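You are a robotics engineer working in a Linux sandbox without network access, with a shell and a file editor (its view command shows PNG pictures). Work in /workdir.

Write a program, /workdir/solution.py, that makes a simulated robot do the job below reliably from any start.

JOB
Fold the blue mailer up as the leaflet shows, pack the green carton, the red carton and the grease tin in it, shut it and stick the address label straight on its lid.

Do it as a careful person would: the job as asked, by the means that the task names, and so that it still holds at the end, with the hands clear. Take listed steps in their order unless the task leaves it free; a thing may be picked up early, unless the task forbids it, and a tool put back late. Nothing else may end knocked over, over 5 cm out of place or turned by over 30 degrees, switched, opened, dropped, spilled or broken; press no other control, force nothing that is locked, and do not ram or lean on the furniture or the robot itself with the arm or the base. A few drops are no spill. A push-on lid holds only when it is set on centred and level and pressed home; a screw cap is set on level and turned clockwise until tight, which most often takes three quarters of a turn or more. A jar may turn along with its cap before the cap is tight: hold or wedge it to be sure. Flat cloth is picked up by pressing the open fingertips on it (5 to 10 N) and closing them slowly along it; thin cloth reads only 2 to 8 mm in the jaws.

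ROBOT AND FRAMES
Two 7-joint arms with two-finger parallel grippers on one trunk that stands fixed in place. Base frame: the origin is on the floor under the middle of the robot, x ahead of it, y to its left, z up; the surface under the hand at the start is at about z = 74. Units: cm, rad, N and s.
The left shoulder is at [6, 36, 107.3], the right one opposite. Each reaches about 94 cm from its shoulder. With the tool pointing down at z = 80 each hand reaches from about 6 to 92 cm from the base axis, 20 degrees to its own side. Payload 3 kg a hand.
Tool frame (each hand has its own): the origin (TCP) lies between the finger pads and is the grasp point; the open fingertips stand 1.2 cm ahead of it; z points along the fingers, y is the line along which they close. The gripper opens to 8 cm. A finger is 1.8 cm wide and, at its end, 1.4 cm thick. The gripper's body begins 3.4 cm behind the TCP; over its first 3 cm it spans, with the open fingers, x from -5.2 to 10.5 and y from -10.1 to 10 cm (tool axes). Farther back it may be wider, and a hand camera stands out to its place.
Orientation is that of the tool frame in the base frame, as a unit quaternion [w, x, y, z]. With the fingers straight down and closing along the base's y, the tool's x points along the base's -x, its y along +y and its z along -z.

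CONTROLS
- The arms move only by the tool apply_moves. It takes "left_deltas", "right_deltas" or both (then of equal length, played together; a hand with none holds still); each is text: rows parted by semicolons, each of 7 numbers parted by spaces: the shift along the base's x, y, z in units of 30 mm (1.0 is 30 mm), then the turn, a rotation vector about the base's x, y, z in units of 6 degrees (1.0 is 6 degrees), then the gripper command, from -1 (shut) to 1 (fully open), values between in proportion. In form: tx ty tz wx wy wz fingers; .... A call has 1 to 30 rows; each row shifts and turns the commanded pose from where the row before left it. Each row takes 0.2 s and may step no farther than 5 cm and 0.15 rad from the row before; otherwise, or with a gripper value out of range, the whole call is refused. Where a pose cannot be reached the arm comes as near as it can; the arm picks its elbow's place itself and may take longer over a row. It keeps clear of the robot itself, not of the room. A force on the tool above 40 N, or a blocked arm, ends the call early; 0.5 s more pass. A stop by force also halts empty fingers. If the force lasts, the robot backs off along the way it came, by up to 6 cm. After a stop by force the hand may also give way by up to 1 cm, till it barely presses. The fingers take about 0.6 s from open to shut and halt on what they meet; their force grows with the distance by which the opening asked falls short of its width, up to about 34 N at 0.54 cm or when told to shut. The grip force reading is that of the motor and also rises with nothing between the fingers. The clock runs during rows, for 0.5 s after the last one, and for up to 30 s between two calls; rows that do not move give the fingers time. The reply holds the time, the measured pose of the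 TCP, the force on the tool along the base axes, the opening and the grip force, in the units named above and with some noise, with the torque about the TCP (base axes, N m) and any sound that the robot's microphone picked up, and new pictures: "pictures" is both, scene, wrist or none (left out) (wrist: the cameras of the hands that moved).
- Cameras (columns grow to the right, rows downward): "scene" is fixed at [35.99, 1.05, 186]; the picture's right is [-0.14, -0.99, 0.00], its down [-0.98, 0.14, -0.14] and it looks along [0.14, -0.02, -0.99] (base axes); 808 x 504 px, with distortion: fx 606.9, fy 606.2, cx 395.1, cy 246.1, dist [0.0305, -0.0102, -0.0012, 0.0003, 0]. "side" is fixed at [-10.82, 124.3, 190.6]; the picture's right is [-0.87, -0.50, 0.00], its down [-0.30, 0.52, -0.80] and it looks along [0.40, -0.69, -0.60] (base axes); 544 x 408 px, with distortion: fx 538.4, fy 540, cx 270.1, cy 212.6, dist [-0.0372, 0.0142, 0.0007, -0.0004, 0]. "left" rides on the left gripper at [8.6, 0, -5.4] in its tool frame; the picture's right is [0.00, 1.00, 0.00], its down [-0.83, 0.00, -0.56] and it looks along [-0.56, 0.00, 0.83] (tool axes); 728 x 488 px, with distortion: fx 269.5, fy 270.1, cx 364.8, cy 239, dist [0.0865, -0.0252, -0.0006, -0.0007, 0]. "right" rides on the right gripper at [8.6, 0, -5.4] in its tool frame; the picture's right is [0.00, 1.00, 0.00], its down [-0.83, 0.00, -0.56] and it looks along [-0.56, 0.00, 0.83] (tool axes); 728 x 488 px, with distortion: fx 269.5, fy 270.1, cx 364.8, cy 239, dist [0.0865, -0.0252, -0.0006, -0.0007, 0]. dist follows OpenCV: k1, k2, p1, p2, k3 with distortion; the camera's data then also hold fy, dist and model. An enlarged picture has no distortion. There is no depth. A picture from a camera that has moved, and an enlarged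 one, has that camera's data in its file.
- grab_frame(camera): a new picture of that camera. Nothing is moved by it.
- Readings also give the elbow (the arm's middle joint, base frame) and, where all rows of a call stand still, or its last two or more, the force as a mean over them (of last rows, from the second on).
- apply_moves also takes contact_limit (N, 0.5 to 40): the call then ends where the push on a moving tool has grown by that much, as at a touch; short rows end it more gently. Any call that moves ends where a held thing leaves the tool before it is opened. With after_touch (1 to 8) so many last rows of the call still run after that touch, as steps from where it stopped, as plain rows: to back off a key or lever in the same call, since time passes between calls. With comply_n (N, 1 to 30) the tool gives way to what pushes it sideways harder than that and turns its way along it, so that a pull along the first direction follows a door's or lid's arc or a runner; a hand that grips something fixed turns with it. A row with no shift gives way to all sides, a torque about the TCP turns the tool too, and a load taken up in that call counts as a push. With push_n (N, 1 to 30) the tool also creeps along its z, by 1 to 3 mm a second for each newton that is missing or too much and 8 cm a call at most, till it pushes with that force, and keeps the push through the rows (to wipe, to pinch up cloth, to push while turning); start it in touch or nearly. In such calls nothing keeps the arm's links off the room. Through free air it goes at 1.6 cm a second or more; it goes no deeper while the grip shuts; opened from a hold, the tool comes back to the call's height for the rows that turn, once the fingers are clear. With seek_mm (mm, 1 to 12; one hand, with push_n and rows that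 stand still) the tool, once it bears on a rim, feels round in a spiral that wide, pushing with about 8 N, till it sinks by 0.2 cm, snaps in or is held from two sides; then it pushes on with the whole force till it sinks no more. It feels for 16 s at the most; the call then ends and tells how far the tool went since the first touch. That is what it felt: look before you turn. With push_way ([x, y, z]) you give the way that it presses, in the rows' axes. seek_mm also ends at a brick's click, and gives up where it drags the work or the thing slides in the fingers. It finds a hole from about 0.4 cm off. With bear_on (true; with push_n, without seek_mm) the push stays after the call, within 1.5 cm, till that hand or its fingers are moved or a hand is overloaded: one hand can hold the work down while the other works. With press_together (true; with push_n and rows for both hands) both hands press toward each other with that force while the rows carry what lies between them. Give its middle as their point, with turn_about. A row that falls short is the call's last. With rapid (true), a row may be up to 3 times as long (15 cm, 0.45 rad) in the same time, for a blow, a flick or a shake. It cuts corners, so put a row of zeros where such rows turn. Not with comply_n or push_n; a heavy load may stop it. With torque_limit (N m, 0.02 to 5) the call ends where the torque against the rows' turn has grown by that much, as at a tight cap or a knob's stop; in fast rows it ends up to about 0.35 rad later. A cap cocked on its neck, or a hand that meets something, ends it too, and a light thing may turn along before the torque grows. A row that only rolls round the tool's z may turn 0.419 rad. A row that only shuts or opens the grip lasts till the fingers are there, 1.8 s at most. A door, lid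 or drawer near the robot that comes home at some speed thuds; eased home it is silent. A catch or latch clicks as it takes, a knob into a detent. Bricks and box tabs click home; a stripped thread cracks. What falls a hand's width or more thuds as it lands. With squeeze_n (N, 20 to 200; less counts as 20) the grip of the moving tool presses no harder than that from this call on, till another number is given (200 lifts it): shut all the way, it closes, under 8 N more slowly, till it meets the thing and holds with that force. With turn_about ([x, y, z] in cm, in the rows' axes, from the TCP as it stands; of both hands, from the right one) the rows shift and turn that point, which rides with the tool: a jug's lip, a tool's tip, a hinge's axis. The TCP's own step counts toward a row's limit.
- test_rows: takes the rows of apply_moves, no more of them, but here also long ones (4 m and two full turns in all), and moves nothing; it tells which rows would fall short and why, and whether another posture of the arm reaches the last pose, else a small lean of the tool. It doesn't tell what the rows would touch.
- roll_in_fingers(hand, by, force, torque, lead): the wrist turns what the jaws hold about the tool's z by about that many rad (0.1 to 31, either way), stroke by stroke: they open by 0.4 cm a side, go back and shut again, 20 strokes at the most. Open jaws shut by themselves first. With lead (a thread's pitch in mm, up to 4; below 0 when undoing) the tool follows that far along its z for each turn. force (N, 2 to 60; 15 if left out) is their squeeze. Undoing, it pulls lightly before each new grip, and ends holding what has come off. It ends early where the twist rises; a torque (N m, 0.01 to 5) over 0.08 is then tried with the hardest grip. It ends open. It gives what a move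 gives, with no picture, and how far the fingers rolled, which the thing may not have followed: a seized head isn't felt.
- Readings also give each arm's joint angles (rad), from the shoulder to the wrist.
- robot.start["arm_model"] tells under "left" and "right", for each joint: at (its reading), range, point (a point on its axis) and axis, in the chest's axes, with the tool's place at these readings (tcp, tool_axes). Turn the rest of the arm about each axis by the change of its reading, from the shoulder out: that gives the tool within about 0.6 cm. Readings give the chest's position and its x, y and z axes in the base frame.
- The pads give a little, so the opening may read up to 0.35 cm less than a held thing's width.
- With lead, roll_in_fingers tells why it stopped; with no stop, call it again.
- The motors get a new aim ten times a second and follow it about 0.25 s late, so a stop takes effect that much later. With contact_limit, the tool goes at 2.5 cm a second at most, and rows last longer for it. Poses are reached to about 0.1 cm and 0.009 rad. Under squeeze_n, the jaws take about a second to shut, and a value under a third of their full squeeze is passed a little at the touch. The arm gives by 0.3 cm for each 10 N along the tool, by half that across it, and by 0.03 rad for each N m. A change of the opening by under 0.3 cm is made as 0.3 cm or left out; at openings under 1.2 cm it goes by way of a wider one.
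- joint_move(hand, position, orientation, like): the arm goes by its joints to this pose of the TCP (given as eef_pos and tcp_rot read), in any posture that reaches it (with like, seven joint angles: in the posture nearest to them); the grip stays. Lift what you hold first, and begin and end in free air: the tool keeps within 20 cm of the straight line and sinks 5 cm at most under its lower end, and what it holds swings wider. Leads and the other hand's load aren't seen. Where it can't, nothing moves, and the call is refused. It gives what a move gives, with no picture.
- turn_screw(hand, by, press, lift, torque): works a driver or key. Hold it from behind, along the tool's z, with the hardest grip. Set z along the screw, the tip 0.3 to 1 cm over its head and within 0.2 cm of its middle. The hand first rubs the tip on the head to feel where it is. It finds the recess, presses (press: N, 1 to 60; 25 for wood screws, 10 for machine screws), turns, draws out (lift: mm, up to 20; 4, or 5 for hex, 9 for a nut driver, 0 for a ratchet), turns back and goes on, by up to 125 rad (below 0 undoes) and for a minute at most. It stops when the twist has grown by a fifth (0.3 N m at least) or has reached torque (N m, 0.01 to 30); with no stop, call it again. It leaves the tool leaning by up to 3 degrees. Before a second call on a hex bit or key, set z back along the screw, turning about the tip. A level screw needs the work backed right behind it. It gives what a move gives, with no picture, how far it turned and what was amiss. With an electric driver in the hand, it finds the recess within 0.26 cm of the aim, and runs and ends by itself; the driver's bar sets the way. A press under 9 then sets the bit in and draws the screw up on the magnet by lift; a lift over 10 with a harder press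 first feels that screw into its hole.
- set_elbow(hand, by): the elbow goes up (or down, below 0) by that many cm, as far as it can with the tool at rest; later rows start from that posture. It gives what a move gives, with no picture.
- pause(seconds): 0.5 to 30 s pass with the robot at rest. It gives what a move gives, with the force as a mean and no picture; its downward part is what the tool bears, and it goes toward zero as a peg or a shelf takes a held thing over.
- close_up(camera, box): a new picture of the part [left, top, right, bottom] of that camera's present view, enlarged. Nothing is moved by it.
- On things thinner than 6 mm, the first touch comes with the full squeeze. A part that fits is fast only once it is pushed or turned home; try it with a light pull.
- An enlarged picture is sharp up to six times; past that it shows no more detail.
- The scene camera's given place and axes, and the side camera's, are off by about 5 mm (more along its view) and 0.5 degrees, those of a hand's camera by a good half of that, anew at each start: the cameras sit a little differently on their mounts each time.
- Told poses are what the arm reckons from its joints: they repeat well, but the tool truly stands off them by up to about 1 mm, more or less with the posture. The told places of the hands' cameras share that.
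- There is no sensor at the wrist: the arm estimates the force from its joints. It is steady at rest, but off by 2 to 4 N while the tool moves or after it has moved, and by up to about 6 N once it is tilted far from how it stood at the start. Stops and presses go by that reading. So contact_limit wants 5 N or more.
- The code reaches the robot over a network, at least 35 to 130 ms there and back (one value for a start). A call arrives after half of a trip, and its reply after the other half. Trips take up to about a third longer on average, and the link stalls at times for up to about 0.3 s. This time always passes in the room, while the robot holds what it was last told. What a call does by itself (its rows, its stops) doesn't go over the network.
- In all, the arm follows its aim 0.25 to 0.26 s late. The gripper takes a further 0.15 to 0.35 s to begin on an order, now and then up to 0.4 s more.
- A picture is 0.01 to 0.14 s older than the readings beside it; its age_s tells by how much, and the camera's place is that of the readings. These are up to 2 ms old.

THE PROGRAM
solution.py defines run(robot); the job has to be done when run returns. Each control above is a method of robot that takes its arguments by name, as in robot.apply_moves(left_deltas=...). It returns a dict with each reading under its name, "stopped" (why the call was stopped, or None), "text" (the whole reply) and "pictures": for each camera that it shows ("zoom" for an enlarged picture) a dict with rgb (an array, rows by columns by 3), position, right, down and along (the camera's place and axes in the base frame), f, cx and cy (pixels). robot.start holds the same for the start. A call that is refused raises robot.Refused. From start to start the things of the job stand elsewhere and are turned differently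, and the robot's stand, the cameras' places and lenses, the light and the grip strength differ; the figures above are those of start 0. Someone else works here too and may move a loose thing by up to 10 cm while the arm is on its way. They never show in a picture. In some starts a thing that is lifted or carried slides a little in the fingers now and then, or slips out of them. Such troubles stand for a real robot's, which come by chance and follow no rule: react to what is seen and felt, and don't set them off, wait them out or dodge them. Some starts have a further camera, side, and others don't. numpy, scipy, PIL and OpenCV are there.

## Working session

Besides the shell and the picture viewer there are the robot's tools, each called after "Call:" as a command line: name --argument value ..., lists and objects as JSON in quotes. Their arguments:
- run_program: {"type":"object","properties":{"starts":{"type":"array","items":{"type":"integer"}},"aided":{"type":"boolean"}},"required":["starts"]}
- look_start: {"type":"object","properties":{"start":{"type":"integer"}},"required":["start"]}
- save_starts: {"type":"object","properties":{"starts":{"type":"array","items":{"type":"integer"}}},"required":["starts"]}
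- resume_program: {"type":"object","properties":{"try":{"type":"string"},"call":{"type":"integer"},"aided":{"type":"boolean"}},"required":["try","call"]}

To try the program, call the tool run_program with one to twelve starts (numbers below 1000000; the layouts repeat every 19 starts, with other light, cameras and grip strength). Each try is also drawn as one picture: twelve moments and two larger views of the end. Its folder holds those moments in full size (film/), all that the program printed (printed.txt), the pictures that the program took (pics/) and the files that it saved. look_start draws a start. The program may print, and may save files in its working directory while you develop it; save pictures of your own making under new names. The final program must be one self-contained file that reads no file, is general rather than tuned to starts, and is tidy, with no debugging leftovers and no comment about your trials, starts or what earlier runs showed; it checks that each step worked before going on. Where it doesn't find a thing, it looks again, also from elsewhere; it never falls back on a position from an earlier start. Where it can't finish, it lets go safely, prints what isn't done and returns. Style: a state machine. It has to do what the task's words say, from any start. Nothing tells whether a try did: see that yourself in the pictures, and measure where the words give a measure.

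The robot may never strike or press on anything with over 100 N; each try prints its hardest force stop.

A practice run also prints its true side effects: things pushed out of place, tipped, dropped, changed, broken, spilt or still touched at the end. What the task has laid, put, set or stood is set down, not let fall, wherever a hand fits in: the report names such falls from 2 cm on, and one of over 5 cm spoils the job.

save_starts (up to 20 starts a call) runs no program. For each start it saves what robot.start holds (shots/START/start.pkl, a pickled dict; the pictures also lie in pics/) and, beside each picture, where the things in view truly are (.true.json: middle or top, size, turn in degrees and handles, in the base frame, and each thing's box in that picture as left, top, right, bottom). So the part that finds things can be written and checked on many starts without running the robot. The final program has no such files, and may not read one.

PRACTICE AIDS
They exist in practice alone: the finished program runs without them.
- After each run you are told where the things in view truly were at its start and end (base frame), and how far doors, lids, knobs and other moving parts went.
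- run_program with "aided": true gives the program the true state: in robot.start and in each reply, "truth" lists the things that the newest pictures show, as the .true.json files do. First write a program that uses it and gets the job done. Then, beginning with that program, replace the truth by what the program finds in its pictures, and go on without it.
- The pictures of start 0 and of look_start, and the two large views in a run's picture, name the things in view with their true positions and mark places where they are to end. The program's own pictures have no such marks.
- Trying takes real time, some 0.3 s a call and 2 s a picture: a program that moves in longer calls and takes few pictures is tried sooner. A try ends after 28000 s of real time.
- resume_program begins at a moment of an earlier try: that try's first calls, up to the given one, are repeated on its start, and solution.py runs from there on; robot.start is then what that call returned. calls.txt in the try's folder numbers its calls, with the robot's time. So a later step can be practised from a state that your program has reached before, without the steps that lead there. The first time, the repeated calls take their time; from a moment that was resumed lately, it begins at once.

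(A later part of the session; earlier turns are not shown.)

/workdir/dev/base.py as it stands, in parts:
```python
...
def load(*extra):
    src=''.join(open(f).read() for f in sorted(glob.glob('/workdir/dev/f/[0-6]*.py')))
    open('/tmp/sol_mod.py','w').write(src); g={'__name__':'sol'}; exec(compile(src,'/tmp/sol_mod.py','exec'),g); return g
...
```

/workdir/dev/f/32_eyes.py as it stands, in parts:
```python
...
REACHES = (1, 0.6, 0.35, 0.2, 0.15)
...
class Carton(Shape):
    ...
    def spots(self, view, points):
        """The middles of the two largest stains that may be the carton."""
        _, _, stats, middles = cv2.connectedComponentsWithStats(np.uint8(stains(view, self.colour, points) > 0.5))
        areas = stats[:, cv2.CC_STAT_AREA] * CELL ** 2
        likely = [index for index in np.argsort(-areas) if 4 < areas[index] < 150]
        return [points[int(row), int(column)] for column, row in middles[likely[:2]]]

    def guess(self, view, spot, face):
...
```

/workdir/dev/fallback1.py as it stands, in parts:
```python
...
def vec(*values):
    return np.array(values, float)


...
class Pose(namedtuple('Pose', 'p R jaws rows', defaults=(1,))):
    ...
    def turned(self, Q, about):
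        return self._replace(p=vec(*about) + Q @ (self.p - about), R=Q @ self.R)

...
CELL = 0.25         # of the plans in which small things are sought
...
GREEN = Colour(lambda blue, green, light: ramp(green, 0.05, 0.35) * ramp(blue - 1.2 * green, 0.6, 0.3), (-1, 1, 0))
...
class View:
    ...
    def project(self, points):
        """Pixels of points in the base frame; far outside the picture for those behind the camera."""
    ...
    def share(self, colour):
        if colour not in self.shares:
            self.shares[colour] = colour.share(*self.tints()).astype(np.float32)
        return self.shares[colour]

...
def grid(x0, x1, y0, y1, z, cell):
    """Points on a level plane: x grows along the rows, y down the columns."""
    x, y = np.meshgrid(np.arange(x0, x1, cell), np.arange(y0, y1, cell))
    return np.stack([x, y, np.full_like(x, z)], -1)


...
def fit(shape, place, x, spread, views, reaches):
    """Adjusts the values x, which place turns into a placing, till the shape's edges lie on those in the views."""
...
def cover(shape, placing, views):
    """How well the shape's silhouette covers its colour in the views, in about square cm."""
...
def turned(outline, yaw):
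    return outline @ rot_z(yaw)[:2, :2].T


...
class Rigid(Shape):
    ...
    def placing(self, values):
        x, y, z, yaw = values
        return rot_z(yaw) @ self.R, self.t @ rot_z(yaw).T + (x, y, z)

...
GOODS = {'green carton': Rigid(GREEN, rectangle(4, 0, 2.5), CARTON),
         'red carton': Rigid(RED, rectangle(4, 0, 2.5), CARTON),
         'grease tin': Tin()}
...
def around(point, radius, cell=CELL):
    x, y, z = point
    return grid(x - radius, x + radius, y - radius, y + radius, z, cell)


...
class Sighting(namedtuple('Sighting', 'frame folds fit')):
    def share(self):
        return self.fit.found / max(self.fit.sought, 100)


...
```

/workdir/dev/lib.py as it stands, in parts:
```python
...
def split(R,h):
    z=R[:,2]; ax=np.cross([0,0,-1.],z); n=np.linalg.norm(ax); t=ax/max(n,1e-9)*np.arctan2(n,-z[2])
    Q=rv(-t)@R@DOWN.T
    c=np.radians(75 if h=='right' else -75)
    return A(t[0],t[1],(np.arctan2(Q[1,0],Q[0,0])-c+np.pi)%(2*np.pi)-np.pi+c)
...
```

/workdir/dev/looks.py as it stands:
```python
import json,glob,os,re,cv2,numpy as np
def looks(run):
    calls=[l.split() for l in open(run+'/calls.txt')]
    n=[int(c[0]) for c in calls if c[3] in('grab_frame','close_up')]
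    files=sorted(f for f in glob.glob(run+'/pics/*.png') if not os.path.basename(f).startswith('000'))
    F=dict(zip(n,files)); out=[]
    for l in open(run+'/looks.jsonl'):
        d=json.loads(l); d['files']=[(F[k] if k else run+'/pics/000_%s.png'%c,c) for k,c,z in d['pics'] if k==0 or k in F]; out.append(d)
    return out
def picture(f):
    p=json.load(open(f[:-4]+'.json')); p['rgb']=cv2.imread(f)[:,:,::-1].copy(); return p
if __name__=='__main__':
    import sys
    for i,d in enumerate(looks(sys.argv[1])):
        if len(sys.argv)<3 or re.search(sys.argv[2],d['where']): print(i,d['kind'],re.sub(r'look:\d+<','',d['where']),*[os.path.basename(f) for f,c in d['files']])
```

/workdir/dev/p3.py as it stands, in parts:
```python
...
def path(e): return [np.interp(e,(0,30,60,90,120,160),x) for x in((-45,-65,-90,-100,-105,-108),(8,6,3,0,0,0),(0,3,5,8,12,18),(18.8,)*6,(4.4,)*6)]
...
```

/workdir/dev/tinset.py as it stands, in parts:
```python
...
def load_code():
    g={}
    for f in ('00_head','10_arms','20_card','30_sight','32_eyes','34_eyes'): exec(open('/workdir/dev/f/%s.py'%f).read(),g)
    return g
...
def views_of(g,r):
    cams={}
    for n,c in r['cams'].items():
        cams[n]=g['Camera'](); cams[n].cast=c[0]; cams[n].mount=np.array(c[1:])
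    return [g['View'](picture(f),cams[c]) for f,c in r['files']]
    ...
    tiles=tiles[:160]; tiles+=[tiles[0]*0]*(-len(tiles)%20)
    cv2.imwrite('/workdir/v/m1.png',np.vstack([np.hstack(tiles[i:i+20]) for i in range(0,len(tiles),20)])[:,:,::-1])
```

Call:
run_program --starts '[57,58,59,74]'

```text
start 57: the program ran to its end; ended at 761 s after 417 calls; force stops 0; side effects: none; picture: runs/124_start57/film.png
truly, at the start (base frame, cm): blue mailer middle [46.0, 2.8, 74.1], turned -73.0 degrees; green carton middle [63.1, 35.1, 75.6], turned -100.0 degrees; blue mailer inside top [46.3, 2.9, 74.3], turned -73.0 degrees; red carton middle [55.4, 36.4, 75.6], turned -100.0 degrees; grease tin middle [47.9, 37.7, 75.6], turned -100.0 degrees; address label middle [48.1, -36.6, 81.5], turned -85.0 degrees; blue mailer right outer wall middle [49.9, -9.9, 74.1], turned to -0.0 degrees (shut 90.0, open 0.0); blue mailer right wall top middle [51.1, -13.6, 74.1], turned to 0.0 degrees (shut 90.0, open 0.0); blue mailer right front ear middle [41.0, -11.4, 74.1], turned to -0.0 degrees (shut 90.0, open 0.0); blue mailer right back ear middle [58.1, -6.0, 74.1], turned to 0.0 degrees (shut 90.0, open 0.0); order board middle [55.2, 36.5, 74.4], turned -100.0 degrees; blue mailer front wall middle [37.3, 0.1, 74.1], turned to 0.0 degrees (shut 90.0, open 0.0); blue mailer back wall middle [54.7, 5.5, 74.1], turned to -0.0 degrees (shut 90.0, open 0.0); blue mailer right inner wall middle [52.2, -17.1, 74.1], turned to 0.0 degrees (shut 90.0, open 0.0); blue mailer left inner wall middle [39.8, 22.6, 74.1], turned to 0.0 degrees (shut 90.0, open 0.0); blue mailer right lid wing middle [66.5, -2.6, 74.1], turned to 0.0 degrees (shut 90.0,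 open 0.0)
truly, at the end (base frame, cm): blue mailer middle [56.7, -0.3, 74.1], turned -88.0 degrees; green carton middle [57.4, -3.3, 75.1], turned 1.0 degrees; blue mailer inside top [57.1, -0.3, 74.3], turned -88.0 degrees; red carton middle [57.4, 2.8, 75.1], turned 2.0 degrees; grease tin middle [56.6, -0.2, 76.7], turned 87.0 degrees; address label middle [56.9, -2.1, 81.0], turned -88.0 degrees; label feeder middle [52.4, -36.2, 77.7], turned -85.0 degrees; order board middle [55.2, 36.5, 74.4], turned -100.0 degrees; orange towel middle [64.7, 56.0, 75.9], its own corners [[61.8, 51.2, 74.3], [56.1, 59.6, 74.3], [59.7, 60.9, 78.0], [77.1, 47.6, 74.3]], 36% lying open; teal swim shirt middle [68.7, -57.9, 77.2], its own corners (two of the hem, then the upper outer ends) [[76.6, -57.4, 74.1], [69.4, -58.3, 74.1], [63.8, -48.1, 74.1], [74.2, -65.6, 74.1]], the middle of its top edge [60.3, -55.7, 74.5], 21% lying open; blue mailer right wall top middle [57.0, -9.8, 81.0], turned to 92.7 degrees (shut 90.0, open 0.0); blue mailer left wall top middle [56.4, 9.2, 81.1], turned to 86.9 degrees (shut 90.0, open 0.0); blue mailer right outer wall middle [57.0, -10.1, 77.6], turned to 89.6 degrees (shut 90.0, open 0.0); blue mailer left outer wall middle [56.4, 9.6, 77.6], turned to 89.6 degrees (shut 90.0, open 0.0); blue mailer right lid wing middle [57.1, -8.8, 78.3], turned to 92.9 degrees (shut 90.0, open 0.0); blue mailer right back ear middle [60.0, -9.7, 77.4], turned to 89.5 degrees (shut 90.0, open 0.0)
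truly, parts that move: blue mailer right outer wall turns from 90 (shut) to 0 (open) degrees: -0 at the start, -0 to 90.4 on the way, 89.6 at the end; blue mailer right wall top turns from 90 (shut) to 0 (open) degrees: 0 at the start, 0 to 98.6 on the way, 92.7 at the end; blue mailer right front ear turns from 90 (shut) to 0 (open) degrees: -0 at the start, -27.9 to 134 on the way, 89.5 at the end; blue mailer right back ear turns from 90 (shut) to 0 (open) degrees: 0 at the start, -1.2 to 144.2 on the way, 89.5 at the end; blue mailer front wall turns from 90 (shut) to 0 (open) degrees: 0 at the start, 0 to 146.5 on the way, 89.4 at the end; blue mailer back wall turns from 90 (shut) to 0 (open) degrees: -0 at the start, -0 to 91.1 on the way, 90.9 at the end; blue mailer right inner wall turns from 90 (shut) to 0 (open) degrees: 0 at the start, 0 to 106.4 on the way, 86.7 at the end; blue mailer left inner wall turns from 90 (shut) to 0 (open) degrees: 0 at the start, 0 to 113.1 on the way, 92.5 at the end
side_wall: stopped in row 27 (left hand): the arm was blocked (arm near the other arm); the commanded pose is now the measured one

start 58: the program ran to its end; ended at 745 s after 400 calls; force stops 0; side effects: none; picture: runs/124_start58/film.png
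truly, at the start (base frame, cm): blue mailer middle [43.3, -1.0, 74.1], turned -92.0 degrees; green carton middle [49.1, 29.9, 75.6], turned -87.0 degrees; blue mailer inside top [43.7, -1.0, 74.3], turned -92.0 degrees; red carton middle [41.3, 29.6, 75.6], turned -87.0 degrees; grease tin middle [33.7, 29.2, 75.6], turned -87.0 degrees; address label middle [39.4, -39.8, 81.5], turned -73.0 degrees; blue mailer right lid wing middle [60.9, -13.0, 74.1], turned to 0.0 degrees (shut 90.0, open 0.0); order board middle [41.1, 29.6, 74.4], turned -87.0 degrees; blue mailer left inner wall middle [44.2, 19.8, 74.1], turned to 0.0 degrees (shut 90.0, open 0.0); blue mailer left wall top middle [44.0, 16.0, 74.1], turned to 0.0 degrees (shut 90.0, open 0.0); blue mailer left back ear middle [52.8, 10.6, 74.1], turned to 0.0 degrees (shut 90.0, open 0.0); blue mailer left lid wing middle [61.8, 9.5, 74.1], turned to 0.0 degrees (shut 90.0, open 0.0); orange towel middle [59.7, 51.0, 75.9], its own corners [[56.8, 46.2, 74.3], [51.1, 54.6, 74.3], [54.7, 55.9, 78.0], [72.1, 42.6, 74.3]], 36% lying open; blue mailer right back ear middle [51.8, -13.4, 74.1], turned to 0.0 degrees (shut 90.0, open 0.0); mailer leaflet middle [88.8, -6.9, 87.3], turned -79.0 degrees; blue mailer left outer wall middle [43.9, 12.3, 74.1], turned to -0.0 degrees (shut 90.0, open 0.0)
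truly, at the end (base frame, cm): blue mailer middle [55.6, 0.3, 74.1], turned -88.0 degrees; green carton middle [56.4, -2.6, 75.1], turned 2.0 degrees; blue mailer inside top [56.0, 0.3, 74.3], turned -88.0 degrees; red carton middle [56.2, 3.2, 75.1], turned 2.0 degrees; grease tin middle [55.6, 0.1, 76.7], turned 95.0 degrees; address label middle [56.1, -1.7, 81.0], turned -88.0 degrees; label feeder middle [43.5, -38.6, 77.7], turned -73.0 degrees; orange towel middle [59.7, 51.0, 75.9], its own corners [[56.8, 46.2, 74.3], [51.1, 54.6, 74.3], [54.7, 55.9, 78.0], [72.1, 42.6, 74.3]], 36% lying open; order board middle [41.1, 29.6, 74.4], turned -87.0 degrees; blue mailer left wall top middle [55.3, 9.8, 81.1], turned to 80.9 degrees (shut 90.0, open 0.0); blue mailer right wall top middle [55.9, -9.2, 81.1], turned to 80.9 degrees (shut 90.0, open 0.0); teal swim shirt middle [63.7, -62.9, 77.2], its own corners (two of the hem, then the upper outer ends) [[71.6, -62.4, 74.1], [64.4, -63.3, 74.1], [58.8, -53.1, 74.1], [69.2, -70.6, 74.1]], the middle of its top edge [55.3, -60.7, 74.5], 21% lying open; blue mailer left outer wall middle [55.3, 10.1, 77.6], turned to 89.7 degrees (shut 90.0, open 0.0); blue mailer left back ear middle [58.4, 9.9, 77.4], turned to 89.5 degrees (shut 90.0, open 0.0); blue mailer left inner wall middle [55.3, 9.4, 77.8], turned to 98.4 degrees (shut 90.0, open 0.0); blue mailer right outer wall middle [55.9, -9.6, 77.6], turned to 89.7 degrees (shut 90.0, open 0.0)
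truly, parts that move: blue mailer right lid wing turns from 90 (shut) to 0 (open) degrees: 0 at the start, 0 to 159.1 on the way, 93.2 at the end; blue mailer left inner wall turns from 90 (shut) to 0 (open) degrees: 0 at the start, 0 to 108.6 on the way, 98.4 at the end; blue mailer left wall top turns from 90 (shut) to 0 (open) degrees: 0 at the start, -0.5 to 96.8 on the way, 80.9 at the end; blue mailer left back ear turns from 90 (shut) to 0 (open) degrees: 0 at the start, -2.7 to 138.4 on the way, 89.5 at the end; blue mailer left lid wing turns from 90 (shut) to 0 (open) degrees: 0 at the start, 0 to 159.5 on the way, 94.1 at the end; blue mailer right back ear turns from 90 (shut) to 0 (open) degrees: 0 at the start, -1.2 to 145.5 on the way, 89.5 at the end; blue mailer left outer wall turns from 90 (shut) to 0 (open) degrees: -0 at the start, -0 to 90.4 on the way, 89.7 at the end; blue mailer right inner wall turns from 90 (shut) to 0 (open) degrees: 0 at the start, 0 to 110.8 on the way, 98.4 at the end

start 59: the program ran to its end; ended at 765 s after 399 calls; force stops 0; side effects: none; picture: runs/124_start59/film.png
truly, at the start (base frame, cm): blue mailer middle [50.7, -6.4, 74.1], turned -97.0 degrees; green carton middle [51.4, 27.6, 75.6], turned 86.0 degrees; blue mailer inside top [51.1, -6.5, 74.3], turned -97.0 degrees; red carton middle [59.2, 27.0, 75.6], turned 86.0 degrees; grease tin middle [66.8, 26.4, 75.6], turned 86.0 degrees; address label middle [62.2, -43.7, 81.5], turned -81.0 degrees; order board middle [59.4, 26.9, 74.4], turned 86.0 degrees; blue mailer left inner wall middle [53.1, 14.3, 74.1], turned to 0.0 degrees (shut 90.0, open 0.0); blue mailer left wall top middle [52.7, 10.6, 74.1], turned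 to 0.0 degrees (shut 90.0, open 0.0); blue mailer left outer wall middle [52.3, 6.8, 74.1], turned to -0.0 degrees (shut 90.0, open 0.0); blue mailer right lid wing middle [67.4, -19.7, 74.1], turned to 0.0 degrees (shut 90.0, open 0.0); blue mailer right back ear middle [58.3, -19.4, 74.1], turned to 0.0 degrees (shut 90.0, open 0.0); blue mailer left front ear middle [43.2, 6.6, 74.1], turned to -0.0 degrees (shut 90.0, open 0.0); label feeder middle [66.5, -43.0, 77.7], turned -81.0 degrees; blue mailer right outer wall middle [49.2, -19.6, 74.1], turned to -0.0 degrees (shut 90.0, open 0.0); blue mailer right wall top middle [48.8, -23.4, 74.1], turned to 0.0 degrees (shut 90.0, open 0.0)
truly, at the end (base frame, cm): blue mailer middle [56.5, -2.0, 74.1], turned -89.0 degrees; green carton middle [57.3, -5.0, 75.1], turned -179.0 degrees; blue mailer inside top [56.9, -2.0, 74.3], turned -89.0 degrees; red carton middle [57.3, 1.1, 75.1], turned -179.0 degrees; grease tin middle [56.5, -2.1, 76.7], turned -94.0 degrees; address label middle [56.9, -4.1, 81.0], turned -89.0 degrees; label feeder middle [66.4, -43.0, 77.7], turned -81.0 degrees; order board middle [59.4, 26.9, 74.4], turned 86.0 degrees; orange towel middle [74.7, 46.0, 75.9], its own corners [[71.8, 41.2, 74.3], [66.1, 49.6, 74.3], [69.7, 50.9, 78.0], [87.1, 37.6, 74.3]], 36% lying open; blue mailer right wall top middle [56.6, -11.5, 81.1], turned to 87.6 degrees (shut 90.0, open 0.0); blue mailer right outer wall middle [56.6, -11.8, 77.6], turned to 89.6 degrees (shut 90.0, open 0.0); blue mailer right lid wing middle [56.7, -10.6, 78.3], turned to 92.4 degrees (shut 90.0, open 0.0); blue mailer right back ear middle [59.7, -11.4, 77.4], turned to 89.5 degrees (shut 90.0, open 0.0); blue mailer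 right inner wall middle [56.6, -11.1, 77.7], turned to 91.8 degrees (shut 90.0, open 0.0); blue mailer right front ear middle [53.4, -11.5, 77.5], turned to 89.5 degrees (shut 90.0, open 0.0); blue mailer left wall top middle [56.4, 7.5, 81.0], turned to 92.3 degrees (shut 90.0, open 0.0)
truly, parts that move: blue mailer left inner wall turns from 90 (shut) to 0 (open) degrees: 0 at the start, 0 to 105.4 on the way, 87.1 at the end; blue mailer left wall top turns from 90 (shut) to 0 (open) degrees: 0 at the start, -0.5 to 97.5 on the way, 92.3 at the end; blue mailer left outer wall turns from 90 (shut) to 0 (open) degrees: -0 at the start, -0 to 90.4 on the way, 89.6 at the end; blue mailer right lid wing turns from 90 (shut) to 0 (open) degrees: 0 at the start, 0 to 158.6 on the way, 92.4 at the end; blue mailer right back ear turns from 90 (shut) to 0 (open) degrees: 0 at the start, -1.2 to 144.2 on the way, 89.5 at the end; blue mailer left front ear turns from 90 (shut) to 0 (open) degrees: -0 at the start, -27.9 to 130.3 on the way, 89.5 at the end; blue mailer right outer wall turns from 90 (shut) to 0 (open) degrees: -0 at the start, -0.2 to 90.4 on the way, 89.6 at the end; blue mailer right wall top turns from 90 (shut) to 0 (open) degrees: 0 at the start, 0 to 98.6 on the way, 87.6 at the end
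take_label: the label is not where it was

start 74: the program ran to its end; ended at 745 s after 400 calls; force stops 1, the hardest at 40 N; side effects: none; picture: runs/124_start74/film.png
truly, at the start (base frame, cm): blue mailer middle [46.3, 6.4, 74.1], turned -72.0 degrees; green carton middle [61.0, 40.8, 75.6], turned -96.0 degrees; blue mailer inside top [46.6, 6.5, 74.3], turned -72.0 degrees; red carton middle [53.3, 41.6, 75.6], turned -96.0 degrees; grease tin middle [45.7, 42.4, 75.6], turned -96.0 degrees; address label middle [50.1, -26.1, 81.5], turned -121.0 degrees; blue mailer right outer wall middle [50.3, -6.3, 74.1], turned to -0.0 degrees (shut 90.0, open 0.0); blue mailer right wall top middle [51.4, -9.9, 74.1], turned to 0.0 degrees (shut 90.0, open 0.0); blue mailer right inner wall middle [52.5, -13.5, 74.1], turned to 0.0 degrees (shut 90.0, open 0.0); blue mailer right back ear middle [58.4, -2.4, 74.1], turned to 0.0 degrees (shut 90.0, open 0.0); blue mailer right front ear middle [41.3, -7.8, 74.1], turned to -0.0 degrees (shut 90.0, open 0.0); blue mailer back wall middle [54.9, 9.1, 74.1], turned to -0.0 degrees (shut 90.0, open 0.0); label feeder middle [53.8, -28.3, 77.7], turned -121.0 degrees; blue mailer right lid wing middle [66.8, 1.1, 74.1], turned to 0.0 degrees (shut 90.0, open 0.0); blue mailer front wall middle [37.6, 3.6, 74.1], turned to 0.0 degrees (shut 90.0, open 0.0); order board middle [53.1, 41.6, 74.4], turned -96.0 degrees
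truly, at the end (base frame, cm): blue mailer middle [56.8, 0.1, 74.1], turned -91.0 degrees; green carton middle [57.4, -2.8, 75.1], turned -2.0 degrees; blue mailer inside top [57.2, 0.1, 74.3], turned -91.0 degrees; red carton middle [57.5, 3.1, 75.1], turned -1.0 degrees; grease tin middle [56.7, 0.1, 76.7], turned 83.0 degrees; address label middle [57.0, -1.8, 81.0], turned -91.0 degrees; label feeder middle [53.8, -28.3, 77.7], turned -121.0 degrees; order board middle [53.1, 41.6, 74.4], turned -96.0 degrees; teal swim shirt middle [73.7, -52.9, 77.2], its own corners (two of the hem, then the upper outer ends) [[81.6, -52.4, 74.1], [74.4, -53.3, 74.1], [68.8, -43.1, 74.1], [79.2, -60.6, 74.1]], the middle of its top edge [65.3, -50.7, 74.5], 21% lying open; blue mailer left wall top middle [57.0, 9.6, 81.1], turned to 82.9 degrees (shut 90.0, open 0.0); blue mailer right wall top middle [56.6, -9.4, 81.1], turned to 82.8 degrees (shut 90.0, open 0.0); orange towel middle [69.7, 61.0, 75.9], its own corners [[66.8, 56.2, 74.3], [61.1, 64.6, 74.3], [64.7, 65.9, 78.0], [82.1, 52.6, 74.3]], 36% lying open; blue mailer left outer wall middle [57.0, 10.0, 77.6], turned to 89.6 degrees (shut 90.0, open 0.0); blue mailer right outer wall middle [56.6, -9.7, 77.6], turned to 89.6 degrees (shut 90.0, open 0.0); blue mailer left inner wall middle [57.0, 9.2, 77.7], turned to 96.5 degrees (shut 90.0, open 0.0); blue mailer left lid wing middle [57.1, 8.7, 78.3], turned to 92.8 degrees (shut 90.0, open 0.0)
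truly, parts that move: blue mailer right outer wall turns from 90 (shut) to 0 (open) degrees: -0 at the start, -0 to 90.4 on the way, 89.6 at the end; blue mailer right wall top turns from 90 (shut) to 0 (open) degrees: 0 at the start, 0 to 98.5 on the way, 82.8 at the end; blue mailer right inner wall turns from 90 (shut) to 0 (open) degrees: 0 at the start, 0 to 104.5 on the way, 96.6 at the end; blue mailer right back ear turns from 90 (shut) to 0 (open) degrees: 0 at the start, -1.2 to 145.6 on the way, 89.5 at the end; blue mailer right front ear turns from 90 (shut) to 0 (open) degrees: -0 at the start, -26.1 to 130.5 on the way, 89.5 at the end; blue mailer back wall turns from 90 (shut) to 0 (open) degrees: -0 at the start, -0 to 91.1 on the way, 90.9 at the end; blue mailer right lid wing turns from 90 (shut) to 0 (open) degrees: 0 at the start, 0 to 159.5 on the way, 92.6 at the end; blue mailer front wall turns from 90 (shut) to 0 (open) degrees: 0 at the start, 0 to 145.9 on the way, 89.4 at the end
side_wall: stopped in row 3 (left hand): the force on the tool passed its limit at 40 N (the readings are from after the stop); the commanded pose is now the measured one
```

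```bash
cd /workdir; ls runs/124_start57 runs/124_start57/film; grep -n -i -B6 -A4 'block\|force\|stop' runs/124_start57/calls.txt | cut -c1-220 | head -60; echo; grep -n -i -B6 -A4 'block\|force\|stop' runs/124_start74/calls.txt | cut -c1-220 | head -40; head -c 1500 runs/124_start74/calls.txt
```

```text
runs/124_start57:
calls.txt
film
film.png
pics
printed.txt
solution.py

runs/124_start57/film:
00_0s.png
01_26s.png
02_65s.png
03_92s.png
04_132s.png
05_189s.png
06_252s.png
07_320s.png
08_399s.png
09_496s.png
10_624s.png
11_761s.png

1 3.0 s apply_moves
2 3.1 s grab_frame
3 3.1 s grab_frame
4 3.2 s grab_frame
5 6.2 s apply_moves
6 6.3 s grab_frame
7 6.4 s grab_frame
8 9.4 s apply_moves
9 9.7 s close_up
10 14.9 s apply_moves
11 15.0 s close_up
12 15.1 s grab_frame
13 15.2 s grab_frame
14 21.7 s apply_moves
15 28.3 s apply_moves
16 32.3 s apply_moves
17 47.8 s pause
18 50.9 s apply_moves
19 53.3 s apply_moves
20 56.7 s apply_moves
21 56.8 s close_up
22 57.0 s grab_frame
23 57.0 s grab_frame
24 60.4 s apply_moves
25 60.5 s close_up
26 60.5 s grab_frame
27 60.6 s grab_frame
28 64.6 s apply_moves
29 66.0 s apply_moves
30 67.5 s apply_moves
31 73.0 s apply_moves
32 73.8 s apply_moves
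33 75.4 s apply_moves
34 77.1 s apply_moves
35 79.9 s apply_moves
36 80.0 s close_up
37 80.0 s grab_frame
38 80.1 s grab_frame
39 82.9 s apply_moves
40 83.0 s close_up
41 83.0 s grab_frame
42 83.1 s grab_frame
43 87.2 s apply_moves
44 90.9 s apply_moves
45 97.1 s apply_moves
46 101.7 s apply_moves
47 112.3 s pause
48 114.4 s apply_moves
49 120.1 s apply_moves
50 123.4 s apply_moves
51 126.5 s apply_moves
52 128.7 s apply_moves
53 130.4 s apply_moves
54 137.0 s apply_moves
55 138.8 s apply_moves
56 143.6 s apply_moves
57 159.1 s pause
58 163.3 s apply_moves
59 165.9 s apply_moves
60 167.9 s apply_moves
61 168.0 s close_up
62 168.1 s grab_frame
63 168.1 s grab_frame
64 171.8 s apply_moves
65 171.9 s close_up
66 172.0 s grab_frame
67 172.1 s grab_frame
68 175.9 s apply_moves
69 177.3 s apply_moves
70 179.1 s apply_moves
71 181.8 s app
```

View /workdir/runs/124_start74/film.png

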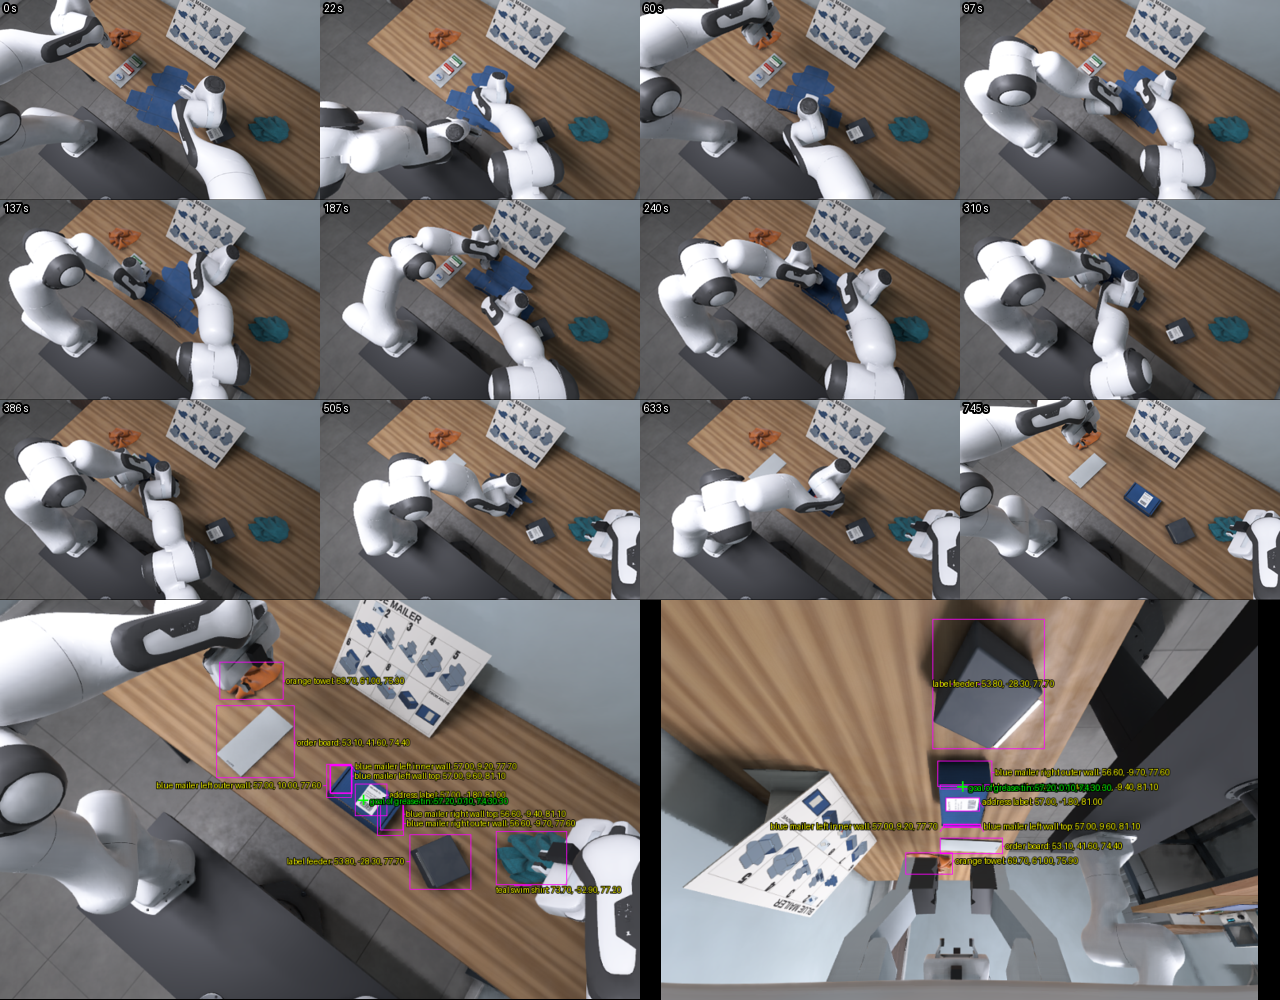

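```bash
cd /workdir; for s in 58 74 57; do echo == $s; awk '{t=$2; d=t-p; p=t; n=$4; if(n=="apply_moves") printf "%d:%.1f ", $1, d; else if(n=="pause") printf "P%.0f ", d; else if (n=="close_up") printf "| "; else if (n=="joint_move") printf "J "}' runs/124_start$s/calls.txt | cut -c1-1500; echo; done; grep -v '^STATE\|^CAL' runs/120_start43/log.txt | grep -B12 -A22 TROUBLE | cut -c1-200
```

```text
== 58
1:3.1 5:3.1 8:3.0 | 10:4.0 | 14:4.8 15:6.5 16:2.2 17:2.4 | 21:3.1 | 25:4.7 26:3.5 27:2.6 | 31:4.2 | 35:6.6 36:6.5 37:4.0 P16 39:2.9 40:2.4 41:3.1 J | 46:3.5 | 50:4.3 51:1.4 52:1.5 53:5.4 54:0.8 55:1.2 56:1.7 57:2.8 | 61:3.5 | 65:4.1 66:3.0 67:6.2 68:4.6 P10 70:2.2 71:4.8 72:2.7 73:3.1 74:1.2 75:1.8 76:6.6 77:1.7 78:4.8 P16 80:4.2 81:2.5 82:2.2 | 86:3.7 | 90:4.1 91:1.4 92:1.3 93:2.6 94:0.8 | 98:4.8 99:7.2 P6 101:2.4 102:5.4 P6 104:2.7 | 108:3.6 109:2.5 110:3.0 111:5.4 112:1.3 113:2.5 114:5.8 115:2.0 116:3.7 117:3.1 118:1.6 119:1.9 120:1.2 121:1.2 122:2.9 123:2.0 124:3.0 125:1.4 126:2.5 J | 131:5.1 | 135:4.6 136:1.3 137:2.4 138:2.6 139:0.7 | 143:4.6 144:5.9 P6 146:2.4 147:5.5 P6 149:2.9 | 153:3.4 154:2.6 155:2.9 156:5.5 157:2.6 158:4.5 159:3.1 160:1.9 161:1.7 162:1.3 163:1.2 164:1.2 165:3.6 166:1.6 167:2.9 168:1.8 169:2.6 170:2.8 | 174:3.7 | 178:4.2 179:1.4 180:1.8 181:2.5 182:0.8 183:4.0 184:2.7 | | 191:2.6 | 194:1.1 | 197:1.3 198:1.9 199:2.2 200:1.8 201:4.3 | 205:1.3 206:3.6 207:1.8 208:4.5 209:3.0 | | | 219:2.1 | 222:1.1 | 225:1.3 226:2.0 227:2.2 228:1.7 229:3.9 | 233:1.7 234:3.6 235:1.8 236:3.3 237:3.0 | | | 247:3.4 | 250:1.3 | 253:1.5 254:2.0 255:2.1 256:1.8 257:6.4 | 261:1.4 262:3.6 263:1.6 264:3.6 265:2.9 | | 272:4.1 | 276:5.0 277:3.4 278:5.8 P9 280:2.5 281:4.2 282:3.1 | 286:3.4 | 290:3.9 291:3.6 292:5.7 P9 294:2.6 295:4.1 296:3.1 | 300:4.1 | 304:4.9 305:5.7 306:3.0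 P4 308:2.5 309:4.2 310:2.3 | 314:3.0 | 318:4.3 319:2.4 | 323:4.2 | 327:3.5 | 331:2.9 | 335:2.3 | 339:3.5 P

== 74
1:3.0 5:3.0 8:3.0 | 10:5.2 | 14:6.5 15:6.6 16:4.0 P16 18:3.1 19:2.4 20:3.4 | 24:3.4 | 28:4.0 29:1.4 30:1.5 31:5.5 32:0.8 33:1.6 34:1.7 35:2.8 | 39:2.8 | 43:4.1 44:3.7 45:6.2 46:4.6 P11 48:2.1 49:5.7 50:3.3 51:3.1 52:2.2 53:1.7 54:6.6 55:1.8 56:4.8 P16 58:4.2 59:2.6 60:2.0 | 64:3.7 | 68:3.8 69:1.4 70:1.8 71:2.7 72:0.7 | 76:4.6 77:6.8 P6 79:2.4 80:5.4 P6 82:2.7 | 86:3.5 87:2.6 88:3.0 89:5.4 90:1.2 91:2.6 92:5.8 93:2.0 94:3.9 95:3.6 96:1.5 97:1.1 98:3.0 99:2.3 100:3.0 101:1.3 102:2.7 | 106:3.4 | 110:4.1 111:1.4 112:2.6 113:2.5 114:0.8 | 118:5.4 119:5.9 P6 121:2.4 122:5.2 P6 124:2.8 | 128:3.5 129:2.6 130:3.0 131:5.4 132:2.4 133:4.3 134:3.2 135:1.3 136:1.1 137:1.8 138:1.2 139:2.3 140:3.0 141:0.8 | 145:4.4 | 149:4.1 150:1.3 151:0.8 152:2.6 153:0.7 | 157:6.9 158:1.9 159:4.1 160:3.2 161:1.6 162:1.1 163:3.0 164:1.6 165:3.0 166:1.3 167:2.6 168:2.8 J | 173:4.0 | 177:4.3 178:1.5 179:2.9 180:2.6 181:0.8 182:3.9 183:2.0 | | 190:1.5 | 193:1.2 | 196:1.3 197:2.0 198:2.1 199:1.8 200:4.5 | 204:1.3 205:3.6 206:1.5 207:3.8 208:3.0 J | | | 219:1.8 | 222:1.2 | 225:1.3 226:2.0 227:2.1 228:1.8 229:4.0 | 233:1.5 234:3.7 235:1.6 236:3.4 237:2.9 | | | 247:3.7 | 250:1.4 | 253:1.5 254:2.0 255:2.1 256:1.8 257:6.6 | 261:1.3 262:3.6 263:1.5 264:3.6 265:3.0 | | 272:4.1 | 276:5.0 277:3.4 278:5.7 P9 280:2.6 281:4.0 282:2.9 | 286:4.0 | 290:5.1 291:3.2 292:6.2 P9 294:2.6 295:4.0 296:2.9 | 300:4.0 | 304:4.9 305:5.6 306:3.0 P4 308:2.5 309:4.7 310:3.0 | 314:3.0 | 318:4.3 319:2.4 | 323:3.4 | 327:3.8 | 331:1.8 332:1.6

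== 57
1:3.7 5:3.8 8:3.0 | 10:4.0 | 14:4.8 15:5.9 16:2.2 | 20:3.8 | 24:6.5 25:6.5 26:4.0 P16 28:3.3 29:1.2 30:0.8 31:2.0 32:3.5 | 36:3.5 | 40:4.1 41:1.4 42:1.5 43:5.4 44:0.7 45:1.2 46:1.9 47:2.6 | 51:3.7 | 55:4.6 56:3.1 57:6.1 58:4.6 P11 60:2.1 61:4.8 62:2.5 63:3.2 64:1.4 65:1.7 66:6.6 67:1.7 68:5.6 P16 70:4.2 71:2.7 72:2.1 | 76:3.6 | 80:3.8 81:1.4 82:1.7 83:2.6 84:0.7 | 88:4.8 89:7.4 90:1.7 91:1.6 92:1.1 93:2.4 94:3.4 J 96:0.8 | 100:5.8 | 104:4.8 105:1.4 106:0.7 107:2.8 108:0.7 | 112:7.0 113:1.5 P6 115:2.7 | 119:3.5 120:2.5 121:3.0 122:5.4 123:1.2 124:2.6 125:5.8 126:1.9 127:3.8 128:3.3 129:1.6 130:1.7 131:1.2 132:1.3 133:2.9 134:2.4 135:3.1 136:1.3 137:2.6 | 141:4.4 | 145:4.6 146:1.3 147:2.0 148:2.6 149:0.7 | 153:5.0 154:5.9 P6 156:2.3 157:5.8 P6 159:2.7 | 163:3.3 164:2.5 165:3.2 166:5.7 167:2.4 168:4.7 169:3.8 170:1.5 171:1.2 172:1.1 173:3.8 174:2.2 175:3.1 176:1.2 177:3.3 178:2.5 | 182:4.1 | 186:4.9 187:1.4 188:1.9 189:2.6 190:0.7 191:4.0 192:2.1 | | 199:1.6 | 202:1.1 | 205:1.2 206:2.0 207:2.0 208:1.7 209:5.3 | 213:2.1 214:3.5 215:1.8 216:3.8 217:2.9 J | | | 228:1.7 | 231:1.1 | 234:1.3 235:1.9 236:2.2 237:1.8 238:4.4 | 242:1.4 243:3.5 244:1.8 245:3.3 246:3.0 | | | 256:3.5 | 259:1.4 | 262:1.3 | 265:1.1 | 268:1.5 269:1.9 270:2.2 271:1.7 272:6.6 | 276:1.3 277:3.5 278:1.6 279:3.6 280:2.9 J | | 288:3.4 | 292:4.1 293:3.4 294:5.7 P9 296:2.7 297:4.2 298:3.1 | 302:3.9 | 306:4.2 307:3.3 308:5.8 P9 310:2.7 311:4.7 312:3.7 | 316:3.3 | 320:4.6 321:5.7 322:3.0 P4 324:2.5 325:4.0 326:2.9 | 330

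      LOOK fold_ears:1510<side_wall:1473 [57.01, 17.59, -89.9] d=0.15 s=0.70 ERR=0.08 RB=83 RF=78 | 
#144 t=347 get_under_side:1522 | l e0.03 F4,2,-6 o0.29 el21,34 | r e0.09 F3,0,-3 o0.00 el18,-27 
#145 t=350 get_under_side:1523 | r e0.09 F1,-1,-2 o0.00 el24,-20 
#146 t=353 get_under_side:1524 | l e0.10 F2,3,1 o0.29 el24,34 | r e0.16 F0,-4,1 o0.00 el24,-20 
#147 t=358 side_wall:1475 | r e0.13 F1,-2,0 o6.99 el20,-14 
#148 t=361 side_wall:1484 | r e0.11 F1,1,2 o7.05 el23,-16 
#149 t=366 lock_side:1534 | r e0.12 F2,0,1 o5.37 el27,-17 
#150 t=369 lock_side:1536 | r e0.13 F1,4,1 o2.27 el27,-17 
#151 t=370 lock_side:1537 | r e0.20 F2,5,1 o1.92 el27,-17 
#152 t=372 lock_side:1539 | r e0.31 F2,6,2 o1.39 el27,-18 
#153 t=373 lock_side:1539 | r e0.24 F0,6,3 o1.13 el27,-19 
#154 t=374 lock_side:1539 | r e0.15 F1,4,1 o1.00 el27,-18 stopped in row 3 (right hand): the force on the tool passed its limit at 40 N (the readings are
TROUBLE stopped in row 3 (right hand): the force on the tool passed its limit at 40 N (the readings are from after the stop); the commanded pose is now the measured one
== recover call 154
#155 t=376 withdraw:1827 | l e3.78 F4,-1,1 o0.29 el24,34 stopped in row 3 (left hand): the force on the tool changed by as much as was asked; the comman
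#156 t=377 withdraw:1837 | l e0.03 F3,2,0 o2.29 el24,34 | r e0.03 F1,0,0 o2.99 el27,-18 
#157 t=378 withdraw:1837 | l e0.09 F3,-1,-1 o2.29 el20,34 | r e0.09 F1,-1,0 o2.99 el25,-20 
#158 t=381 withdraw:1837 | l e0.04 F1,0,-2 o2.29 el10,36 | r e0.09 F0,1,0 o2.99 el18,-29 
#159 t=384 withdraw:1840 | l e0.01 F0,4,-3 o2.29 el12,36 | r e0.06 F1,1,0 o2.99 el12,-37 
#160 t=385 stand_back:1284 | l e0.08 F2,1,-3 o2.29 el12,37 | r e0.02 F2,1,-1 o2.99 el12,-37 
      LOOK stand_back:1286<recover:1816 [56.91, 17.26, -90.41] d=0.43 s=0.82 ERR=0.14 Ro=86 Rt=83 Ri=87 RF=90 RB=89 F=90 B=89 lid=-1(1) | 
== side_wall call 163
#164 t=389 approach:1292 | l e0.04 F2,4,-1 o3.99 el16,34 
      LOOK approach:1293<take_front_wall:1311<side_wall:1466 [56.95, 17.29, -90.22] d=0.08 s=0.77 ERR=0.08 | 
#168 t=393 take_front_wall:1312 | l e0.08 F5,1,-3 o0.29 el24,34 
#169 t=394 carry:1337 | l e0.06 F2,2,-3 o0.29 el23,34 
#170 t=395 carry:1340 | l e0.06 F1,0,-2 o0.29 el23,34 
#171 t=398 carry:1343 | l e0.08 F2,2,2 o0.29 el24,34 
#172 t=399 carry:1348 | l e0.08 F2,3,2 o0.29 el24,34 
      LOOK side_wall:1468 [57.08, 17.48, -89.39] d=0.16 s=0.70 ERR=0.12 | 
#176 t=406 side_wall:1484 | r e0.10 F0,1,-1 o5.56 el26,-19 
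#177 t=407 side_wall:1484 | r e0.11 F0,1,-1 o5.56 el26,-19 
#178 t=411 lock_side:1534 | r e0.08 F1,0,0 o5.37 el27,-17 
#179 t=415 lock_side:1536 | r e0.09 F0,3,1 o2.20 el27,-17  heard: click, click
#180 t=416 lock_side:1537 | r e0.09 F1,-1,0 o0.94 el27,-17 
```

```bash
cd /workdir; cat > dev/t21.py <<'E'
import sys,time; sys.path.insert(0,'/workdir/dev')
from tinset import *
g=load_code(); globals().update(g)
name=sys.argv[1]; S=GOODS[name]; R=pickle.load(open('/workdir/dev/set_%s.pkl'%name.split()[0],'rb'))
OUT=[]
for r in R:
    V=views_of(g,r); t=r['t']; z=r['near'][2]
    P=grid(r['B'][0]-4,r['B'][1],-62,66,z,CELL) if r['whole'] else around(r['near'],16)
    H=[]
    G=[S.guess(v,s,f) for v in V for s in S.spots(v,P) for f in range(6)]
    cov=lambda x,f:[cover(S,S.placing(x,f),[v]) for v in V]
    for f in range(6):
        gs=[x for x,ff in G if ff==f]
        if not gs: continue
        x=max(gs,key=lambda x:np.maximum(cov(x,f),0).sum())
        for x in [x]+[x+vec(*turned(vec(0,2.5),x[3]),0,180)]*(f==0):
            res=fit(S,lambda x:S.placing(x,f),x,(1,1,.5,8),V,REACHES)
            H.append(dict(f=f,x=res.x,found=res.found,sought=res.sought,clearest=res.clearest,cov=cov(res.x,f),e=np.hypot(*(res.x[:2]-t['centre'][:2]))))
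    OUT.append(dict(run=r['run'],n=len(V),file=r['files'][0][0],t=t,H=H,whole=r['whole'],near=r['near']))
pickle.dump(OUT,open('/workdir/dev/hyp_%s.pkl'%name.split()[0],'wb')); print(name,len(OUT))
E
(time python3 dev/t21.py 'green carton') 2>&1 | tail -4 & (time python3 dev/t21.py 'red carton') 2>&1 | tail -4; wait
```

```text
real	1m43.518s
user	1m42.211s
sys	0m0.394s

real	1m52.468s
user	1m50.860s
sys	0m0.550s
```

```bash
cd /workdir; cat > dev/t22.py <<'E'
import pickle,numpy as np,sys,os
np.set_printoptions(precision=1,suppress=True,linewidth=200)
D=[d for n in ('green','red') for d in pickle.load(open('/workdir/dev/hyp_%s.pkl'%n,'rb'))]
def good(d,h):
    t=d['t']; lie={0:0,2:180}.get(h['f'],90)
    return h['e']<.5 and abs(lie-t['tilt'])<30 and abs((h['x'][3]-t['yaw']+90)%180-90)<6
print(len(D),'with a right one',sum(any(good(d,h) for h in d['H']) for d in D))
for we,wc,clamp,bonus in [(1,0,1,0),(0,1,1,0),(0,1,0,0),(1,5,1,0),(1,10,1,0),(1,20,1,0),(1,10,0,0),(1,10,1,30),(1,20,1,30),(1,20,1,60),(1,10,1,60),(1,5,1,30)]:
    bad=[];M=[]
    for d in D:
        m=lambda h:we*(h['found']-.25*h['sought'])+wc*(np.maximum(h['cov'],0).sum() if clamp else sum(h['cov']))+bonus*(h['f']==0)
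        G=[m(h) for h in d['H'] if good(d,h)]; B=[(m(h),h['f']) for h in d['H'] if not good(d,h) and h['clearest']>40]
        if G and B and max(B)[0]>max(G): bad.append(max(B)[1])
    print(we,wc,clamp,bonus,'wrong',len(bad),np.bincount(bad,minlength=6))
for d in D:
    if not any(good(d,h) for h in d['H']): print('none',d['run'],d['n'],d['whole'],d['t']['name'],d['t']['centre'],np.array(d['near']),[round(h['e'],1) for h in d['H']])
E
python3 dev/t22.py | cut -c1-180 | head -60
```

```text
301 with a right one 295
1 0 1 0 wrong 40 [34  4  0  2  0  0]
0 1 1 0 wrong 20 [12  7  0  1  0  0]
0 1 0 0 wrong 36 [20  1  0  0  5 10]
1 5 1 0 wrong 34 [28  4  0  2  0  0]
1 10 1 0 wrong 31 [24  5  0  2  0  0]
1 20 1 0 wrong 28 [21  5  0  2  0  0]
1 10 0 0 wrong 17 [11  0  0  0  5  1]
1 10 1 30 wrong 24 [24  0  0  0  0  0]
1 20 1 30 wrong 21 [21  0  0  0  0  0]
1 20 1 60 wrong 21 [21  0  0  0  0  0]
1 10 1 60 wrong 24 [24  0  0  0  0  0]
1 5 1 30 wrong 28 [28  0  0  0  0  0]
none 110_start20 3 False green carton [56.5, -3.0, 75.1] [56.5 -3.  76.5] [np.float64(1.4), np.float64(2.8), np.float64(1.0), np.float64(1.0), np.float64(0.9), np.float64(0.6), np.
none 120_start42 3 False green carton [52.5, 12.5, 76.5] [49.  30.2 76.3] [np.float64(4.9), np.float64(2.4), np.float64(6.3), np.float64(4.9), np.float64(5.8), np.float64(6.5), np.
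none 120_start43 3 False green carton [51.8, 42.3, 75.6] [59.4 41.4 76.4] []
none 104_start34 3 False red carton [50.8, 14.6, 74.8] [55.9 34.4 76.3] []
none 120_start46 3 False red carton [58.3, 46.2, 75.6] [57.9 46.4 76.4] [np.float64(1.4), np.float64(3.1), np.float64(10.8), np.float64(1.0), np.float64(3.4), np.float64(16.5), np.
none 120_start52 3 False red carton [49.6, 42.7, 75.6] [49.4 43.4 76.4] []
```

```bash
cd /workdir; cat >> dev/t22.py <<'E'
print()
k=0
for d in D:
    m=lambda h:(h['found']-.25*h['sought'])+20*np.maximum(h['cov'],0).sum()+30*(h['f']==0)
    if not d['H']: continue
    b=max(d['H'],key=m)
    if not good(d,b) and any(good(d,h) for h in d['H']):
        g=max((h for h in d['H'] if good(d,h)),key=m); k+=1
        if k<15: print(d['run'],d['t']['name'][:3],d['t']['centre'],'\n   good',g['found'],g['sought'],g['clearest'],np.array(g['cov']),g['x'],'\n   bad ',b['found'],b['sought'],b['clearest'],np.array(b['cov']),b['x'])
E
python3 dev/t22.py | cut -c1-180 | tail -43
```

```text
096_start28 gre [58.6, -2.9, 75.1] 
   good 120 426 78 [  2.5  -1.6 -12.6] [58.7 -3.1 76.2  0.5] 
   bad  112 363 75 [  2.5  -6.6 -13.1] [  58.7   -0.4   75.4 -179.2]
096_start29 gre [58.3, -2.8, 75.1] 
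   good 113 340 81 [  3.   -1.2 -11.3] [58.2 -2.9 76.5  0.4] 
   bad  123 337 83 [  3.4  -5.6 -12.9] [  58.3   -0.4   75.4 -179.6]
104_start29 gre [58.7, -2.9, 75.1] 
   good 126 340 82 [  3.   -1.5 -12.7] [58.6 -3.  76.7 -0.1] 
   bad  153 337 84 [  3.4  -3.8 -13.7] [  58.7   -0.4   75.3 -180.1]
105_start19 gre [63.1, 35.1, 75.6] 
   good 94 286 82 [-16.3   2. ] [ 63.   35.   76.4 260.4] 
   bad  84 224 84 [-16.8   1.9] [65.4 34.3 76.1 80.3]
105_start19 gre [57.6, -3.0, 75.1] 
   good 113 365 78 [  3.5  -1.9 -11.9] [57.3 -3.  76.7 -0.3] 
   bad  140 365 83 [  3.6  -4.6 -13.2] [ 57.5  -0.5  75.4 179.8]
105_start35 gre [65.5, 34.0, 75.6] 
   good 83 286 83 [-15.3   1.1] [ 65.6  34.3  76.1 249.5] 
   bad  84 224 84 [-15.3   1. ] [68.  33.4 76.1 69.5]
105_start36 gre [61.0, 40.8, 75.6] 
   good 122 307 103 [ 3.4  1.3 -6.1] [ 61.   40.8  76.4 264.2] 
   bad  109 232 84 [ 3.4  1.6 -7.1] [63.5 40.6 76.4 84.1]
105_start36 gre [61.0, 40.8, 75.6] 
   good 88 286 88 [-16.    2.8] [ 61.1  40.6  76.3 -95.9] 
   bad  84 224 84 [-16.    2.4] [63.5 40.3 76.3 84.2]
110_start19 gre [57.5, -3.0, 75.1] 
   good 130 365 83 [  3.5  -4.2 -11.1] [57.3 -3.  76.7  0.1] 
   bad  139 365 84 [  3.6  -7.1 -13.6] [ 57.4  -0.5  75.4 180.2]
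110_start30 gre [57.7, -3.0, 75.1] 
   good 139 366 109 [  3.9  -1.1 -12.9] [57.6 -3.1 76.4 -0.4] 
   bad  150 366 85 [  3.5  -4.2 -13.9] [  58.    -0.5   75.2 -180.3]
110_start35 gre [65.5, 34.0, 75.6] 
   good 83 286 83 [-15.4   1.2] [ 65.6  34.3  76.1 249.4] 
   bad  84 224 84 [-15.3   1. ] [68.  33.4 76.1 69.3]
120_start48 gre [57.6, -2.8, 75.1] 
   good 125 343 82 [  3.3  -0.7 -12.4] [57.5 -2.9 76.6 -0.2] 
   bad  126 340 77 [  3.7  -5.1 -13.9] [  57.6   -0.3   75.4 -180.2]
120_start52 gre [53.8, 49.3, 75.6] 
   good 46 305 46 [ -5.5   0.  -13.4] [ 53.8  49.3  76.3 326.6] 
   bad  22 200 22 [ -6.2   0.  -11.8] [ 55.3  50.8  76.3 134.1]
120_start52 gre [53.8, 49.3, 75.6] 
   good 86 269 86 [-16.2   2.8] [ 53.7  49.2  76.4 -32.5] 
   bad  81 205 81 [-16.2   2.3] [ 55.1  51.3  76.4 147.5]
```

```bash
cd /workdir; cat > dev/t23.py <<'E'
import sys,time; sys.path.insert(0,'/workdir/dev')
from tinset import *
g=load_code(); globals().update(g)
R=pickle.load(open('/workdir/dev/set_green.pkl','rb')); rows=[]
for run in ('105_start35','105_start36','120_start52'):
  for r in [r for r in R if r['run']==run and len(r['files'])==2][-2:]:
    V=views_of(g,r); c=vec(*r['t']['centre'])+(0,0,.8); v=V[-1]
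    x,y=v.project(c).astype(int); x=np.clip(x,110,728-110); y=np.clip(y,80,488-80)
    a=v.rgb[y-80:y+80,x-110:x+110]; s=np.repeat(v.share(GREEN)[y-80:y+80,x-110:x+110,None]*255,3,2)
    rows.append(np.vstack([a,s]))
cv2.imwrite('/workdir/v/m1.png',np.hstack(rows).astype('uint8')[:,:,::-1])
E
python3 dev/t23.py
```

```text
(no output)
```

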